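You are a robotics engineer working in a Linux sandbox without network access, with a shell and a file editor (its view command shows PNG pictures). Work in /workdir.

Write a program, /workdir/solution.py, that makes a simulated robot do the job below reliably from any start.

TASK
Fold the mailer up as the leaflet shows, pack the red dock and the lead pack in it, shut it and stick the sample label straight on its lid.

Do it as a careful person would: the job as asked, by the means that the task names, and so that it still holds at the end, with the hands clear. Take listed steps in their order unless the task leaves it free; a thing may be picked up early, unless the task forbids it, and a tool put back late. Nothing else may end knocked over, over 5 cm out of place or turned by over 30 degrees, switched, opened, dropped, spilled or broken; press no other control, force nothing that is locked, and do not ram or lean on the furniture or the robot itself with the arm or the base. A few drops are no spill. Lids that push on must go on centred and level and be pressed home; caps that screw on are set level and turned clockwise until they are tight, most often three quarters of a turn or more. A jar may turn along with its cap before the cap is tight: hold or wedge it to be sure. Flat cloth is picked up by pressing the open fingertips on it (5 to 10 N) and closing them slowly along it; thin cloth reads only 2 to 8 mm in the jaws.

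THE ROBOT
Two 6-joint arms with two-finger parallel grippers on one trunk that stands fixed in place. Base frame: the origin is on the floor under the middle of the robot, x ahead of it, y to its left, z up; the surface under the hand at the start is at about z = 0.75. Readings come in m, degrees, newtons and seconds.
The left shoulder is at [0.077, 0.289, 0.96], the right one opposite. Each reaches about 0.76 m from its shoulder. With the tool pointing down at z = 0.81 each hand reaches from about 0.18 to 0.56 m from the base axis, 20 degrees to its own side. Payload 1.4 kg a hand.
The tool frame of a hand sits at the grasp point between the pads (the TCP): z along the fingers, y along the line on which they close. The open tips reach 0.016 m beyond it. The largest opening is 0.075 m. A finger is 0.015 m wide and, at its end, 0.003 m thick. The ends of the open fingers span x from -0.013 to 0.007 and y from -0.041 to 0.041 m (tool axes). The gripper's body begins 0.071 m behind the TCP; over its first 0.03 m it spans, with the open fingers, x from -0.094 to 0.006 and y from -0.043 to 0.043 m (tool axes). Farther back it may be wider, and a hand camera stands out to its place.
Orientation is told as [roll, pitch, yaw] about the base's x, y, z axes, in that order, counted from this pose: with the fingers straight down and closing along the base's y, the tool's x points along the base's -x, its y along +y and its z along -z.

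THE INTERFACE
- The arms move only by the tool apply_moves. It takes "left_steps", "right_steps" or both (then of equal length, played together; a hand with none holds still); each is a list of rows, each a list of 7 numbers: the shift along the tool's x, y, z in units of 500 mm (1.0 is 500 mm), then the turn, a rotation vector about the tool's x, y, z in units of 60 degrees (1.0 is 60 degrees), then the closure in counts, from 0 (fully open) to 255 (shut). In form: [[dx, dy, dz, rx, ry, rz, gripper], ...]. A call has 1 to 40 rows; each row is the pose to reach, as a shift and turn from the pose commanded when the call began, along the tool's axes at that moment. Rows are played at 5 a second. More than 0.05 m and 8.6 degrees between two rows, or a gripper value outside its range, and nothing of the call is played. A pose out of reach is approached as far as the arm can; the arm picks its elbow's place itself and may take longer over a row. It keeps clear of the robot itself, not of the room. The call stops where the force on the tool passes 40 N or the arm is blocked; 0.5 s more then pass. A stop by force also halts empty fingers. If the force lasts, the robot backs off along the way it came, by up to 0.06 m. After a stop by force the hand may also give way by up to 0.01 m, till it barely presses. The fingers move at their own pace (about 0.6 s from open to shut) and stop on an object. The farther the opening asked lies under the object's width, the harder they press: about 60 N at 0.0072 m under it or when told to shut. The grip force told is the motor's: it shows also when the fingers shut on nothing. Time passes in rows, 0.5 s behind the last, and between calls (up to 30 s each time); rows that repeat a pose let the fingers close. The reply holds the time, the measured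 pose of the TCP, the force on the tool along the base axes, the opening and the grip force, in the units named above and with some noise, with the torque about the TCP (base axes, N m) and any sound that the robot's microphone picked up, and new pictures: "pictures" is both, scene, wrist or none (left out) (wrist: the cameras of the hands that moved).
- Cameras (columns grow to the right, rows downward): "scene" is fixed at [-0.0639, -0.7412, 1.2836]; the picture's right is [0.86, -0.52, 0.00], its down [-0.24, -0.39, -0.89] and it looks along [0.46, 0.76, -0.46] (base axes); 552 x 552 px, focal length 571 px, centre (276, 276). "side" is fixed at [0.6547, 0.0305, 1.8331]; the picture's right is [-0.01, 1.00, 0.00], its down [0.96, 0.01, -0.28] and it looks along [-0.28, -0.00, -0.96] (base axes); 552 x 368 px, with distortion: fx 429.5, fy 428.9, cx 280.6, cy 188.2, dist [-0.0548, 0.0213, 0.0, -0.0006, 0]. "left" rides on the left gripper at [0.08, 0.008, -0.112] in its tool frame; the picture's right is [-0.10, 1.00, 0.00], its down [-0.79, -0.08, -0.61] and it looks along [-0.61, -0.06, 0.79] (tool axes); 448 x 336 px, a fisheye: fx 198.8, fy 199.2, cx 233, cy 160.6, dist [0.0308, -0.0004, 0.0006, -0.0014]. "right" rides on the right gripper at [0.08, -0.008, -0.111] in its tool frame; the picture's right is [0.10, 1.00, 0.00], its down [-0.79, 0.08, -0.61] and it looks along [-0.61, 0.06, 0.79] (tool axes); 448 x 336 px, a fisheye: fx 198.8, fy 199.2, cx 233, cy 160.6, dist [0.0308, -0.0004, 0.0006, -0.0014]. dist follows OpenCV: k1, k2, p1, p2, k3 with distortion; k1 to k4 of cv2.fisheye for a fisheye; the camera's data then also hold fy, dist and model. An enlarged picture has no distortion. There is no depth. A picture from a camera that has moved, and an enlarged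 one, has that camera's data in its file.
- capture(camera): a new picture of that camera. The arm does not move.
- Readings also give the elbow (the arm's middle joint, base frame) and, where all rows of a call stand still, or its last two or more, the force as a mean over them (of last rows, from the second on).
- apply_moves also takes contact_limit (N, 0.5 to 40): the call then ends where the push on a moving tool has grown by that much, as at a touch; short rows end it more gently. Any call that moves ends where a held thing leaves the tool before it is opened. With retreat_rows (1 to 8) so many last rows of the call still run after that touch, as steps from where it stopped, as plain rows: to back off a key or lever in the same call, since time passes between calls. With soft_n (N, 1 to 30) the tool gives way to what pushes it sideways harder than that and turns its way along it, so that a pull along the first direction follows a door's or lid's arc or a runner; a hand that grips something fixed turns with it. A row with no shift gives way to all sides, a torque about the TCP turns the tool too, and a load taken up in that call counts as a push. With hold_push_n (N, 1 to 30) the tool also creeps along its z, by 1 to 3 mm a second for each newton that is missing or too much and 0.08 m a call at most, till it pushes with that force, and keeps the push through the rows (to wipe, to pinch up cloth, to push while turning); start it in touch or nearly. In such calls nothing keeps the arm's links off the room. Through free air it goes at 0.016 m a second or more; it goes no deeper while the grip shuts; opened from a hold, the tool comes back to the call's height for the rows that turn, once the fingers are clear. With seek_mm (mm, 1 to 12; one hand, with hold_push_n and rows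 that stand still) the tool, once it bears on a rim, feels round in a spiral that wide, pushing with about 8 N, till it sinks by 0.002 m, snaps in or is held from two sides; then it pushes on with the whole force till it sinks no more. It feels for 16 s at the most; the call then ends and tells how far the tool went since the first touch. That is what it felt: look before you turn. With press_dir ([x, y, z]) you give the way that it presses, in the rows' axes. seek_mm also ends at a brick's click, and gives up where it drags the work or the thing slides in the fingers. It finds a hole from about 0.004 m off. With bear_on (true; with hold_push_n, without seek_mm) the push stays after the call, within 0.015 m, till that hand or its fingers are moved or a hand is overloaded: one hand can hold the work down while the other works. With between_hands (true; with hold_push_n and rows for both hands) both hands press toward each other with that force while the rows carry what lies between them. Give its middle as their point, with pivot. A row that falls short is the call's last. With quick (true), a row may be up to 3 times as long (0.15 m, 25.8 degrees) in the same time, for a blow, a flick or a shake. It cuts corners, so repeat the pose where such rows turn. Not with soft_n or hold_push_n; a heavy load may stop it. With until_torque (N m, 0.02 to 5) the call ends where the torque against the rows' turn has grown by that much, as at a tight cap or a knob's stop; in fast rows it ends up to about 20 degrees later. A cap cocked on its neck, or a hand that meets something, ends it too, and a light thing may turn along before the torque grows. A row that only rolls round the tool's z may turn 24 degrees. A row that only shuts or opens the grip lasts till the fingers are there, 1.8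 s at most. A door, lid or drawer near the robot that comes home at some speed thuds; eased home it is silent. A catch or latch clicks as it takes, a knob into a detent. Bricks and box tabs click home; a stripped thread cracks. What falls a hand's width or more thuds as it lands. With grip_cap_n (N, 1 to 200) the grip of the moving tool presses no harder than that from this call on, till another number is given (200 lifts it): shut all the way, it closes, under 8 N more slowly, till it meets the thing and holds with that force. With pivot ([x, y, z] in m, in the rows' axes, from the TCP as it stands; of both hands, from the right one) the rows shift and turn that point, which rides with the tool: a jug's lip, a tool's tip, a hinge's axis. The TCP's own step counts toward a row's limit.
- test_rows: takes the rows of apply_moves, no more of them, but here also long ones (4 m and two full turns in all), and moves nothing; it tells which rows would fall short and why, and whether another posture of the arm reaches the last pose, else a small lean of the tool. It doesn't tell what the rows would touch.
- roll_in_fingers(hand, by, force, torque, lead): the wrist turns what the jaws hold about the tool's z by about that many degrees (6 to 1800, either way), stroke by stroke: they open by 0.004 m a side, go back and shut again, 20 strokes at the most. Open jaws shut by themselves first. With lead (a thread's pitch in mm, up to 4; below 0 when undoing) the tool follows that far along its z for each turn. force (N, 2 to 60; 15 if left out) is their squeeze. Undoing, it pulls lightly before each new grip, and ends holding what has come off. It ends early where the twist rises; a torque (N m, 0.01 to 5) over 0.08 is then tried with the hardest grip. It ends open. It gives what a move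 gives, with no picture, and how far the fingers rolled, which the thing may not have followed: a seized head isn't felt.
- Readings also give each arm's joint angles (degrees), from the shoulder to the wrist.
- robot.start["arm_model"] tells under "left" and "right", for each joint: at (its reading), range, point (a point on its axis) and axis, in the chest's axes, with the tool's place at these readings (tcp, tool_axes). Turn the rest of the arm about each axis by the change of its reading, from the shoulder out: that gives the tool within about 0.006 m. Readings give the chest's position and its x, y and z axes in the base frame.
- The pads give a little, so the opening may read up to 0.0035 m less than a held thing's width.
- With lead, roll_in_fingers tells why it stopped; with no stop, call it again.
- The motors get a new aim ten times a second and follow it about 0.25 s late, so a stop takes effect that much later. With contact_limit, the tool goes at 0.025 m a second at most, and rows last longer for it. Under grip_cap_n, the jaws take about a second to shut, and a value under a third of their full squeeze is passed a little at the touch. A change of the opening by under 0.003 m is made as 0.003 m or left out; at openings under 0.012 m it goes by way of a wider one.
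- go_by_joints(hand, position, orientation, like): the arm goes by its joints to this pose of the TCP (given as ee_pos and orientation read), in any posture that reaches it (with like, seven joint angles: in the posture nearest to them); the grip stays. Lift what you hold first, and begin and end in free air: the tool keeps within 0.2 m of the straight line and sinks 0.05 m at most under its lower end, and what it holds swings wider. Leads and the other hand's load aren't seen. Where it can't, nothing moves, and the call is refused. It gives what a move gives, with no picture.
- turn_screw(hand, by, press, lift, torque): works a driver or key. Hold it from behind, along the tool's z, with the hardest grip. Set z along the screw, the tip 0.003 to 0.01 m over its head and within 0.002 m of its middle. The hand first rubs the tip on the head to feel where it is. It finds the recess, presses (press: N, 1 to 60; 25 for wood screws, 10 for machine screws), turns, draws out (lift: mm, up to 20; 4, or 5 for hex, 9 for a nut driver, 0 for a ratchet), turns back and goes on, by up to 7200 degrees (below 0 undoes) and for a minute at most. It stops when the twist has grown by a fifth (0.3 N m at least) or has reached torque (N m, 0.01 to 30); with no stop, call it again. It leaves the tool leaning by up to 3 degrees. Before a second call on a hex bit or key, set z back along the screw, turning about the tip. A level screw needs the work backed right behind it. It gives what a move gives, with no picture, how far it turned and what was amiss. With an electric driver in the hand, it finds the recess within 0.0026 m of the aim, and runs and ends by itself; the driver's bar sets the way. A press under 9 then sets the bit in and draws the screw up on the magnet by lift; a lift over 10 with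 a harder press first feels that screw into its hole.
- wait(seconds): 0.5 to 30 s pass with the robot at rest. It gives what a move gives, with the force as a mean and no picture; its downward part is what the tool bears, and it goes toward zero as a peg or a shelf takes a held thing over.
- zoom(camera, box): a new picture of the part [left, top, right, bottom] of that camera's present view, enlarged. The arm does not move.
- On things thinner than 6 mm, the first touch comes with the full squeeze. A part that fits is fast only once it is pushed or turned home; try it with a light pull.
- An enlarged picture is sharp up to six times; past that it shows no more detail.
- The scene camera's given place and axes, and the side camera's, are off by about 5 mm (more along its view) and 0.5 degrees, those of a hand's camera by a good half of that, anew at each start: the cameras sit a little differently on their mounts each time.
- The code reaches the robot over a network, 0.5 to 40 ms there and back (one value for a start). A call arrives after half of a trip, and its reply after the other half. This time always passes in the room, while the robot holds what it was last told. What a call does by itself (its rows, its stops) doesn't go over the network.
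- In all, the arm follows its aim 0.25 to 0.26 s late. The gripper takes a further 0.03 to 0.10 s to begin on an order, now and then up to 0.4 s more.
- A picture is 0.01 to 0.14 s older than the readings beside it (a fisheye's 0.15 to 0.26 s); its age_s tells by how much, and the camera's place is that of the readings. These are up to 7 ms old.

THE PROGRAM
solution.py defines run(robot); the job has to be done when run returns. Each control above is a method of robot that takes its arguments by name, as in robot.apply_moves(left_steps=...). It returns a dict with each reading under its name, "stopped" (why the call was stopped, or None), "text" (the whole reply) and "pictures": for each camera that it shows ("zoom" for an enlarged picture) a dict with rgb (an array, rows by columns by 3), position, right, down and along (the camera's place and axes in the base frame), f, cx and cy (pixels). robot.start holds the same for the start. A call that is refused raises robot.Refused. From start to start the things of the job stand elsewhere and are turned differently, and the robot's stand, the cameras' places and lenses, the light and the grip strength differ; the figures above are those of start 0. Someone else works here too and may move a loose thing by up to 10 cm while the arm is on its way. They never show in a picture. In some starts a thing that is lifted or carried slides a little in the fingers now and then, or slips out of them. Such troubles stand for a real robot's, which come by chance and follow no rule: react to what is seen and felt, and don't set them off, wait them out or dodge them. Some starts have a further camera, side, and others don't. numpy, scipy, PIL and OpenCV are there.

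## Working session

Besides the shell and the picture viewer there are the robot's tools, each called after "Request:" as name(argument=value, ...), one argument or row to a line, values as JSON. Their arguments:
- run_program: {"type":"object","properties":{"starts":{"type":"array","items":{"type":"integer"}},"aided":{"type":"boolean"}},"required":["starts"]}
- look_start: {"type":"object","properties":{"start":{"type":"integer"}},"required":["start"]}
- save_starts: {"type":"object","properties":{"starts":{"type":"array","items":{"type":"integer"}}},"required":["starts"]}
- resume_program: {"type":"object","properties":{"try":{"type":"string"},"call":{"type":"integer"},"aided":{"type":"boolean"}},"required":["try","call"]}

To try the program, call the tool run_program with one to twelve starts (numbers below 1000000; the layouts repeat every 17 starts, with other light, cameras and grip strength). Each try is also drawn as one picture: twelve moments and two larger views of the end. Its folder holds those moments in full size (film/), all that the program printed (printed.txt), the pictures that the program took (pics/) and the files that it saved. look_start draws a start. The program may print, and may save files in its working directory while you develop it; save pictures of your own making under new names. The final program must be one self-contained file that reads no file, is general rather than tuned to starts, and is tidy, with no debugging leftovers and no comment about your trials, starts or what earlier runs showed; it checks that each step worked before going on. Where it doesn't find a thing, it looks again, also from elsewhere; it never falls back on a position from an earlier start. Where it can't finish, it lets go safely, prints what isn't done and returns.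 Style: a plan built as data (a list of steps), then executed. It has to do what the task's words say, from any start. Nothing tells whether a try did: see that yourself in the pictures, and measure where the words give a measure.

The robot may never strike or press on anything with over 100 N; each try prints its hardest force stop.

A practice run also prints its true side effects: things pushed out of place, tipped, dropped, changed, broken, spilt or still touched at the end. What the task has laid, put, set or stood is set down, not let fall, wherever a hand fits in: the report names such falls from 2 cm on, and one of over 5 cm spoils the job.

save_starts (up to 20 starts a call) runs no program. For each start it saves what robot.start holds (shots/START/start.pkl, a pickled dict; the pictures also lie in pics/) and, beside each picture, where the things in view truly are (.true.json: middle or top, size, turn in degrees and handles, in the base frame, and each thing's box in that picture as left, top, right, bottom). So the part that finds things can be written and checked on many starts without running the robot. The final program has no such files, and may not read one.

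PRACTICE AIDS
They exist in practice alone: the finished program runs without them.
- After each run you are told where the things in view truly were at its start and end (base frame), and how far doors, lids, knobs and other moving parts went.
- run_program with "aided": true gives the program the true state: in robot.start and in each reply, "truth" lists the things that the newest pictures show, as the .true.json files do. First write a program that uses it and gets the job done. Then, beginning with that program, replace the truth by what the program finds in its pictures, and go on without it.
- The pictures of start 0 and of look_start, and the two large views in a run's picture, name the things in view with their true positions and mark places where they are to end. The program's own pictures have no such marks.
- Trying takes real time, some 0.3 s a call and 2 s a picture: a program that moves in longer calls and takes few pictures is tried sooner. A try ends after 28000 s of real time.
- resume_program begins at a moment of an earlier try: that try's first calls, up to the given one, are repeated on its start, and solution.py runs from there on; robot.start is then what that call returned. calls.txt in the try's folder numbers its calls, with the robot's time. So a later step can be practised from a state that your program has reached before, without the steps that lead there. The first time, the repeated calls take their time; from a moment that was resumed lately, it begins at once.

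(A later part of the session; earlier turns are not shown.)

```bash
cd /workdir && cat exp/dev.py exp/k1.py exp/lib.py dr.sh mk.sh sum.sh dry.py ed.py; ls runs | tail -10; df -h /workdir | tail -1
```

```text
import pickle, os
np.set_printoptions(precision=3, suppress=True, linewidth=170)
def save(name,img): cv2.imwrite(name+'.png',np.ascontiguousarray(img[...,::-1]))
def fzoom(rig,cn,p,rad,name=None):
    V=rig.fixed[cn]
    u,v=V.project(p);k=V.f[0]*rad/np.linalg.norm(p-V.T[:3,3]);a=V.size[0]/V.size[1]
    r=rig.call('zoom',camera=cn,box=[int(max(0,u-k*a)),int(max(0,v-k)),int(min(V.size[0],u+k*a)),int(min(V.size[1],v+k))])
    if name: save(name,r['pictures']['zoom']['rgb'])
    return r
SHORT={'front wall':'front','back wall':'back','lid':'lid','tuck flap':'tuck'}
for _s in SIDE:
    SHORT.update({_s+' front ear':'front ear '+_s,_s+' back ear':'back ear '+_s,_s+' lid wing':'wing '+_s,_s+' outer wall':'outer '+_s,_s+' wall top':'top '+_s,_s+' inner wall':'inner '+_s})
def tfolds(r):
    return {SHORT.get(t['name'][7:],t['name']):t['now'] for t in r.get('truth',[]) if 'now' in t and t['name'].startswith('mailer')}
def tM(r):
    for t in r.get('truth',[]):
        if t['name']=='mailer': return t['centre'],t['yaw']+90,t['tilt']
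def abbr(k): return ''.join(w[0] for w in k.split()).upper() if ' ' in k else k
def tstr(r): return ' '.join('%s=%.0f'%(abbr(k),v) for k,v in sorted(tfolds(r).items()) if abs(v)>0.7)+' M=%s'%(tM(r),)
SEEN={};LASTM=[None];FRESH=[{}]
class Counted:
    def __init__(s,robot,n=0): s.robot=robot;s.n=n;s.last='';s.start=robot.start;s.Refused=robot.Refused
    def __getattr__(s,k):
        f=getattr(s.robot,k)
        def g(**kw):
            s.n+=1;s.last=k;r=f(**kw);SEEN.update(tfolds(r));FRESH[0]={**({} if k=='apply_moves' else FRESH[0]),**tfolds(r)};LASTM[0]=true_M(r) if true_M(r) is not None else LASTM[0]
            return r
        return g
def state_of(rig,extra={}):
    rest={k:v for k,v in rig.__dict__.items() if k not in('robot','reply','arms','left','right','room','fixed')}
    fixed={k:{n:x for n,x in v.__dict__.items() if n not in('rgb','smooth')} for k,v in getattr(rig,'fixed',{}).items()}
    return pickle.dumps((rig.robot.n,{h:a.__dict__ for h,a in rig.arms.items()},fixed,extra,rig.room.__dict__,rest))
AUTO={};_call=Rig.call
def _logged(rig,name,**kw):
    r=_call(rig,name,**kw)
    if 'left_ee_pos' in r: AUTO[rig.robot.n]=state_of(rig)
    return r
Rig.call=_logged
def checkpoint(rig,name,**extra):
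    rig.flush()
    if rig.robot.last not in('apply_moves','wait'): rig.wait(0.5)
    open('ck_%s.pkl'%name,'wb').write(state_of(rig,extra))
    log('CK',name,'call',rig.robot.n)
def load_state(path):
    if '@' in path: d,n=path.split('@');return pickle.loads(pickle.load(open('/workdir/runs/%s/auto.pkl'%d,'rb'))[int(n)])
    return pickle.load(open('/workdir/runs/'+path,'rb'))
def restore(robot,path):
    n,arms,fixed,extra,room,rest=load_state(path)
    rig=Rig(Counted(robot,n));rig.room.__dict__.update(room);rig.__dict__.update(rest)
    for h in arms: rig.arms[h].__dict__.update(arms[h])
    rig.fixed={}
    for k,d in fixed.items(): v=View.__new__(View);v.__dict__=d;rig.fixed[k]=v
    return rig,extra
def true_M(r):
    T={t['name']:t for t in r.get('truth',[])}
    if 'mailer' not in T: return None
    c=T['mailer']['centre'];yaws=[T['mailer']['yaw']+90]
    for n,o in(('front wall',90),('back wall',-90),('left outer wall',0),('right outer wall',180)):
        if 'mailer '+n in T: a=T['mailer '+n]['axis'];yaws.append(yaws[0]+wrap(np.degrees(np.arctan2(a[1],a[0]))-o-yaws[0]))
    return flat_pose(c[0],c[1],np.mean(yaws))
def true_look(rig,expect={}):
    """aided stand-in for the cameras"""
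    rig.flush();r=rig.reply if SEEN else rig.call('capture',camera='scene')
    if not r.get('truth'): rig.room.folds.update(expect);return
    f=SEEN;M=LASTM[0]
    rig.room.folds.update({**{k:0 for k in PANELS if k!="floor"},**rig.room.folds,**f})
    if M is not None:
        if not hasattr(rig,'tfix'): rig.tfix=inv(M)@rig.room.M;rig.tworld=rig.room.M@inv(M)
        rig.room.M=rig.tworld@M
    log('== @%d t%.0f'%(rig.robot.n,rig.reply['t']),' '.join('%s=%.0f'%(abbr(k),v) for k,v in sorted(rig.room.folds.items()) if abs(v)>1.5),'M',(rig.room.M[:2,3]*1e3).round(),round(float(yaw_of(rig.room.M)),1))
def hand_pose(p,fingers,camera):
    z=unit(fingers);x=unit(np.asarray(camera,float)-z*(z@np.asarray(camera,float)))
    return pose(np.array([x,np.cross(z,x),z]).T,mm(*p))
def at(T,p): return pose(T[:3,:3],mm(*p))
def rel(M,a): return ((inv(M)@a.pose)[:3,3]*1e3).round(1)
WATCH=[]
def layout(i):
    import json,glob
    return {t['name']:t for f in glob.glob('/workdir/shots/%d/pics/*.true.json'%i) for t in json.load(open(f))['things']}
def true_things(rig):
    if "feeder" in rig.room.things: return
    """dev: obstacles of a start from the saved truth"""
    L=[layout(i) for i in range(17)]
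    T=min(L,key=lambda T:norm(rig.room.M[:2,3]-T['mailer']['centre'][:2])+0.002*abs(yaw_of(rig.room.M)-T['mailer']['yaw']-90) if 'mailer' in T else 9)
    for n,m in(('red dock','dock'),('lead pack','pack'),('sample tray','tray'),('sample label','label')):
        if n in T: t=T[n];rig.room.things[m]=block(getattr(rig,'tworld',np.eye(4))@flat_pose(*t['centre'][:2],t['yaw']),*t['size'][:2],0,t['foot_top_z'][1]-TABLE_Z)
    t=T['sample label'];y=wrap(t['yaw']+90-yaw_of(rig.room.M),180)+yaw_of(rig.room.M)
    rig.room.things['feeder']=block(getattr(rig,'tworld',np.eye(4))@flat_pose(*t['centre'][:2],y)@shift(mm(40,0,0)),0.115,0.105,0,0.075)
def home(rig):
    for a in rig.arms.values():
        if gap(a.goal,home_pose(a))[0]>0.01: rig.travel(a,home_pose(a))
def ang(rig,*names): f=SEEN;return '/'.join('%.0f'%f.get(n,-99) for n in names)
def why(st,room,others=None):
    """dev: tightness per key and kind"""
    arm=st.arm;log('why',arm.hand,st.x.round(1))
    for n,(k,T,push) in enumerate(zip(st.keys,st.poses(st.x[None]),st.pushes)):
        q=ik(arm.hand,T);b=arm_balls(arm.hand,q,k['opening']);led=q-arm.offset+give(arm.hand,q,push)
        tc=st.touching if st.meets<=n<len(st.keys)-1 else ();c=room.crowding(b,k['folds'],tc,st.reach)[0];w=''
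        if c>0.4:
            bb=np.repeat(b,len(RADII),0);bb[~np.eye(len(RADII),dtype=bool)]=[0.4,0,2];cc=room.crowding(bb,k['folds'],tc,st.reach);j=cc.argmax();w='ball%d@%s'%(j,(apply(inv(room.M),b[0,j])*1e3).round())
        s=max(strain(q-arm.offset)[0],strain(led)[0]);o=others.crowding(b)[0] if others else 0
        if max(c,s,o)>0.4: log('  key',n,'room %.1f %s strain %.1f %s other %.1f'%(c,w,s,np.degrees(q[0]).round() if s>0.4 else '',o))
def log(*a):
    with open('log.txt','a') as f: print(*a,file=f)
def _one_thread():
    import ctypes
    cv2.setNumThreads(1)
        for f in('scipy_openblas_set_num_threads64_','scipy_openblas_set_num_threads','openblas_set_num_threads64_','openblas_set_num_threads'):
            if hasattr(ctypes.CDLL(l),f): getattr(ctypes.CDLL(l),f)(1)
_one_thread()
def run(robot):
    import traceback
    try: main(robot)
    except Exception: log(''.join(l for l in traceback.format_exc().splitlines(True) if not l.strip().startswith(('~','^')))[-500:])
    pickle.dump(AUTO,open('auto.pkl','wb'))
STEP=['']
def dump(rig,name,clues,**more):
    pickle.dump(dict(views=[dict(c.view.__dict__,smooth=None) for c in clues],balls=np.concatenate([arm_balls(a.hand,ik(a.hand,a.pose),a.width) for a in rig.arms.values()]),room=rig.room.__dict__,seen=dict(SEEN),fresh=set(FRESH[0]),trueM=LASTM[0],step=STEP[0],**more),open('%s_%03d.pkl'%(name,rig.robot.n),'wb'))
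def report(rig,sure=0,n=0):
    rig.wait(0.5);F=rig.room.folds
    log('== @%d t%.0f q%.2f/%d'%(rig.robot.n,rig.reply['t'],sure,n),' '.join('%s=%.0f'%(abbr(k),v)+('(%.0f%s)'%(SEEN[k],'' if k in FRESH[0] else '?') if abs(SEEN.get(k,v)-v)>2.5 else '') for k,v in sorted(F.items()) if abs(v)>1.5 or abs(SEEN.get(k,0))>2.5),'M',*(rig.room.M[:2,3]*1e3).round().astype(int),round(float(yaw_of(rig.room.M))))
def main(robot):
    if RESUME: rig,X=restore(robot,RESUME)
    else: rig=Rig(Counted(robot));calibrate(rig);true_look(rig)
    if not hasattr(rig.room,'first'): rig.room.first=rig.room.M
    true_things(rig);WATCH[:]=['front','back']
    execute(rig,PLAN)
import glob,pickle,json,os,time,sys
for _f in sorted(glob.glob('/workdir/src/[a-x]_*.py')): exec(compile(open(_f).read(),_f,'exec'))
exec(open('/workdir/exp/dev.py').read())
def shot(i):
    s=pickle.load(open(f'/workdir/shots/{i}/start.pkl','rb'));T={}
    for f in glob.glob(f'/workdir/shots/{i}/pics/*.true.json'):
        for t in json.load(open(f))['things']: T[t['name']]=t
    return s,T
def load_dump(f):
    d=pickle.load(open(f,'rb'));views=[]
    for v in d['views']:
        V=View.__new__(View);V.__dict__=dict(v);V.smooth=cv2.GaussianBlur(V.rgb.astype(np.float32),(0,0),0.6);views.append(V)
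    room=Room();room.__dict__.update(d['room']);return d,views,room
def overlay(V,M,folds,col=(0,255,0),k=2,im=None):
    im=cv2.resize(V.rgb,None,fx=k,fy=k,interpolation=cv2.INTER_CUBIC) if im is None else im
    for n,T in panel_poses(M,folds).items():
        o=PANELS[n][3];P=resample(np.r_[o,o[:1]],[6]*len(o));uv=(V.project(apply(T,P))+.5)*k-.5
        cv2.polylines(im,[np.int32(np.clip(uv,-3000,3000)*8)],True,col,1,cv2.LINE_AA,3)
    return im
def tile(ims,cols,name='a',h=None):
    h=h or ims[0].shape[0];ims=[cv2.resize(i,(i.shape[1]*h//i.shape[0],h),interpolation=cv2.INTER_AREA) for i in ims]
    rows=[np.hstack(ims[k:k+cols]) for k in range(0,len(ims),cols)];w=max(r.shape[1] for r in rows)
    save('/workdir/v/'+name,np.vstack([np.pad(r,((0,0),(0,w-r.shape[1]),(0,0))) for r in rows]))
def pic(f):
    d=json.load(open(f[:-4]+'.json'));d['rgb']=cv2.imread(f)[...,::-1];return View(d)
def cal_clues(run,side=False):
    A=pickle.load(open('/workdir/runs/%s/auto.pkl'%run,'rb'));last=min(n for n in A if pickle.loads(A[n])[4]['M'] is not None)
    class R: start=shot(3)[0];Refused=Exception
    end,_=restore(R,'%s@%d'%(run,last));out=[]
    for f in sorted(glob.glob('/workdir/runs/%s/pics/*.png'%run)):
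        n,cam=os.path.basename(f)[:-4].split('_');n=int(n)
        if 0<n<last and cam!='zoom' and (side or cam!='side'):
            rig,_=restore(R,'%s@%d'%(run,max(k for k in A if k<=n)));V=pic(f)
            for h,a in rig.arms.items(): a.offset,a.mount=end.arms[h].offset,end.arms[h].mount
            if cam in SIDE: a=rig.arms[cam];V.T=a.pose@a.mount@inv(a.told)@V.told
            else: V.T=end.fixed[cam].T
            out.append(clues_of(rig,V))
    return end,out
#!/bin/bash
# dr.sh exp ck : build and dry-run
./mk.sh $1 $2; rm -f /tmp/dry/log.txt; python3 dry.py $2; grep -v '^     \|offset' /tmp/dry/log.txt | tail -${3:-12} | cut -c1-150
#!/bin/bash
# ./mk.sh exp/x.py [RUN@call] : library + dev helpers + experiment
cd /workdir; cat src/[a-x]_*.py exp/dev.py $1 > solution.py; echo "RESUME='$2'" >> solution.py; python3 -m py_compile solution.py
#!/bin/bash
# sum.sh RUNPREFIX [n] : short form of the logs
for d in /workdir/runs/$1*; do echo "--- ${d##*/}"; grep -v '^    \|^   plan\|^   near\|^   place\|^  File\|^  key\|^why\|stops so far\|^fixed' $d/log.txt | python3 -c "
import sys,re
s='';old={}
for l in sys.stdin:
    l=l.rstrip()
    if l.startswith('##'): s=l[3:].replace('the ','');continue
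    if l.startswith('=='):
        out=[]
        for w in l.split()[1:]:
            m=re.match(r'(\w+)=(-?\d+)(\(.*\))?',w)
            if m:
                v=int(m[2])
                if abs(v-old.get(m[1],0))<3 and (not m[3] or '?' in m[3]): continue
                old[m[1]]=v
            out.append(w)
        print(s,*out)
    elif l: print(l)
" | tail -${2:-40} | cut -c1-170; done
"""dry.py RUN/ck.pkl : runs solution.py on an ideal fake robot (reach check only)"""
import sys,pickle,io,contextlib,traceback,os
import numpy as np
G={'__name__':'sol'};exec(compile(open('/workdir/solution.py').read(),'solution.py','exec'),G)
globals().update({k:G[k] for k in('fk','ik','pose','rv','Rotation','DOWN','FRICTION','BACKLASH')})
n,arms,fixed,extra,*_=G['load_state'](sys.argv[1])
S=pickle.load(open('/workdir/shots/9/start.pkl','rb'))
class Fake:
    class Refused(Exception): pass
    def __init__(s):
        s.q={h:a['q'].copy() for h,a in arms.items()};s.t=0;s.w={h:a['width'] for h,a in arms.items()};s.start=s.reply()
    def reply(s):
        r={'text':'','stopped':None,'t':s.t,'truth':[],'pictures':dict(S['pictures'],zoom=S['pictures']['scene'])}
        for h,q in s.q.items():
            T=fk(h,q)@G['inv'](G['TIP']);r[h+'_ee_pos']=T[:3,3];r[h+'_orientation']=Rotation.from_matrix(T[:3,:3]@DOWN).as_euler('xyz',degrees=True)
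            r[h+'_joint angles']=np.insert(np.degrees(q),2,0);r[h+'_gripper_width']=s.w[h];r[h+'_contact_force']=r[h+'_mean force']=r[h+'_torque']=[0,0,0];r[h+'_gripper_force']=0
        return r
    def apply_moves(s,**k):
        for h in s.q:
            if h+'_steps' in k:
                rows=np.array(k[h+'_steps']);assert len(rows)<=40
                Ds=[np.eye(4)]+[pose(rv(np.radians(60*r[3:6])),0.5*r[:3]) for r in rows]
                for A,B in zip(Ds,Ds[1:]):
                    d,a=G['gap'](A,B)
                    if d>0.05 or a>8.6: print('ROW TOO LONG',h,d,a)
                s.w[h]=0.075*(1-rows[-1,6]/255);n=len(rows)
                s.q[h]=RIG[0].arms[h].aim.copy()
        s.t+=0.5+0.2*n
        return s.reply()
    def __getattr__(s,k): return lambda **kw:s.reply()
RIG=[];_i=G['Rig'].__init__
def init(self,*a): _i(self,*a);RIG[:]=[self]
G['Rig'].__init__=init;G['hand_error']=lambda *a:np.eye(4)
def _look(rig): G['watch'](rig);rig.room.worked={};G['report'](rig)
G['look']=_look
os.makedirs('/tmp/dry',exist_ok=True);os.chdir('/tmp/dry')
f=Fake();out=io.StringIO()
try:
    with contextlib.redirect_stdout(out): G['run'](f)
    print('dry ok, t=%.0f'%f.t, out.getvalue()[-int(sys.argv[2]):] if len(sys.argv)>2 else '')
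except Exception: print(out.getvalue()[-300:]);print(''.join(traceback.format_exc().splitlines(True)[3:])[-700:])
for l in out.getvalue().splitlines():
    if 'TOO LONG' in l or 'CLASH' in l: print(l)
def sub(f,*pairs):
    s=open(f).read()
    for a,b in pairs:
        assert a in s,(f,a)
        s=s.replace(a,b)
    open(f,'w').write(s)
def block(f,first,nxt,new):
    s=open(f).read();a=s.index(first);b=s.index(nxt,a+1) if nxt else len(s)
    open(f,'w').write(s[:a]+new+s[b:])
060_start18
060_start19
060_start3
060_start8
061_start13
061_start18
061_start19
061_start3
061_start5
061_start8
/dev/vda        252G  2.6G   79G   4% /
```

```bash
cd /workdir && ls v | head -50; ls start0/pics; python3 - <<'E'
import json
for f in ['scene','side']:
    try:
        d=json.load(open(f'shots/0/pics/000_{f}.true.json'))
    except Exception as e:
        print(e);continue
    for k,v in d.items():
        if k!='things': print(k,str(v)[:900])
    for t in d['things']:
        if not t['name'].startswith('mailer '): print(t)
    break
E
```

```text
a.png
b.png
b0.png
b1.png
b2.png
b3.png
b4.png
b5.png
cal.pkl
cal2.pkl
rect.png
000_left.json
000_left.png
000_right.json
000_right.png
000_scene.json
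000_scene.png
000_side.json
000_side.png
time_s 0.0
{'name': 'mailer', 'centre': [0.377, 0.041, 0.751], 'size': [0.161, 0.102, 0.002], 'yaw': -106.0, 'tilt': 0, 'foot_top_z': [0.75, 0.752], 'box': [219, 285, 295, 336]}
{'name': 'red dock', 'centre': [0.244, -0.265, 0.778], 'size': [0.044, 0.066, 0.048], 'yaw': -106.0, 'tilt': 0, 'foot_top_z': [0.754, 0.802], 'box': [256, 396, 312, 449]}
{'name': 'lead pack', 'centre': [0.332, -0.296, 0.764], 'size': [0.036, 0.07, 0.02], 'yaw': -112.0, 'tilt': 0, 'foot_top_z': [0.754, 0.774], 'box': [323, 403, 382, 438]}
{'name': 'sample label', 'centre': [0.466, 0.32, 0.825], 'size': [0.06, 0.08, 0.0], 'yaw': -70.0, 'tilt': 0, 'foot_top_z': [0.824, 0.826], 'box': [206, 206, 242, 223]}
{'name': 'sample tray', 'centre': [0.286, -0.28, 0.756], 'size': [0.11, 0.2, 0.012], 'yaw': -109.0, 'tilt': 0, 'foot_top_z': [0.75, 0.762], 'box': [239, 391, 403, 469]}
```

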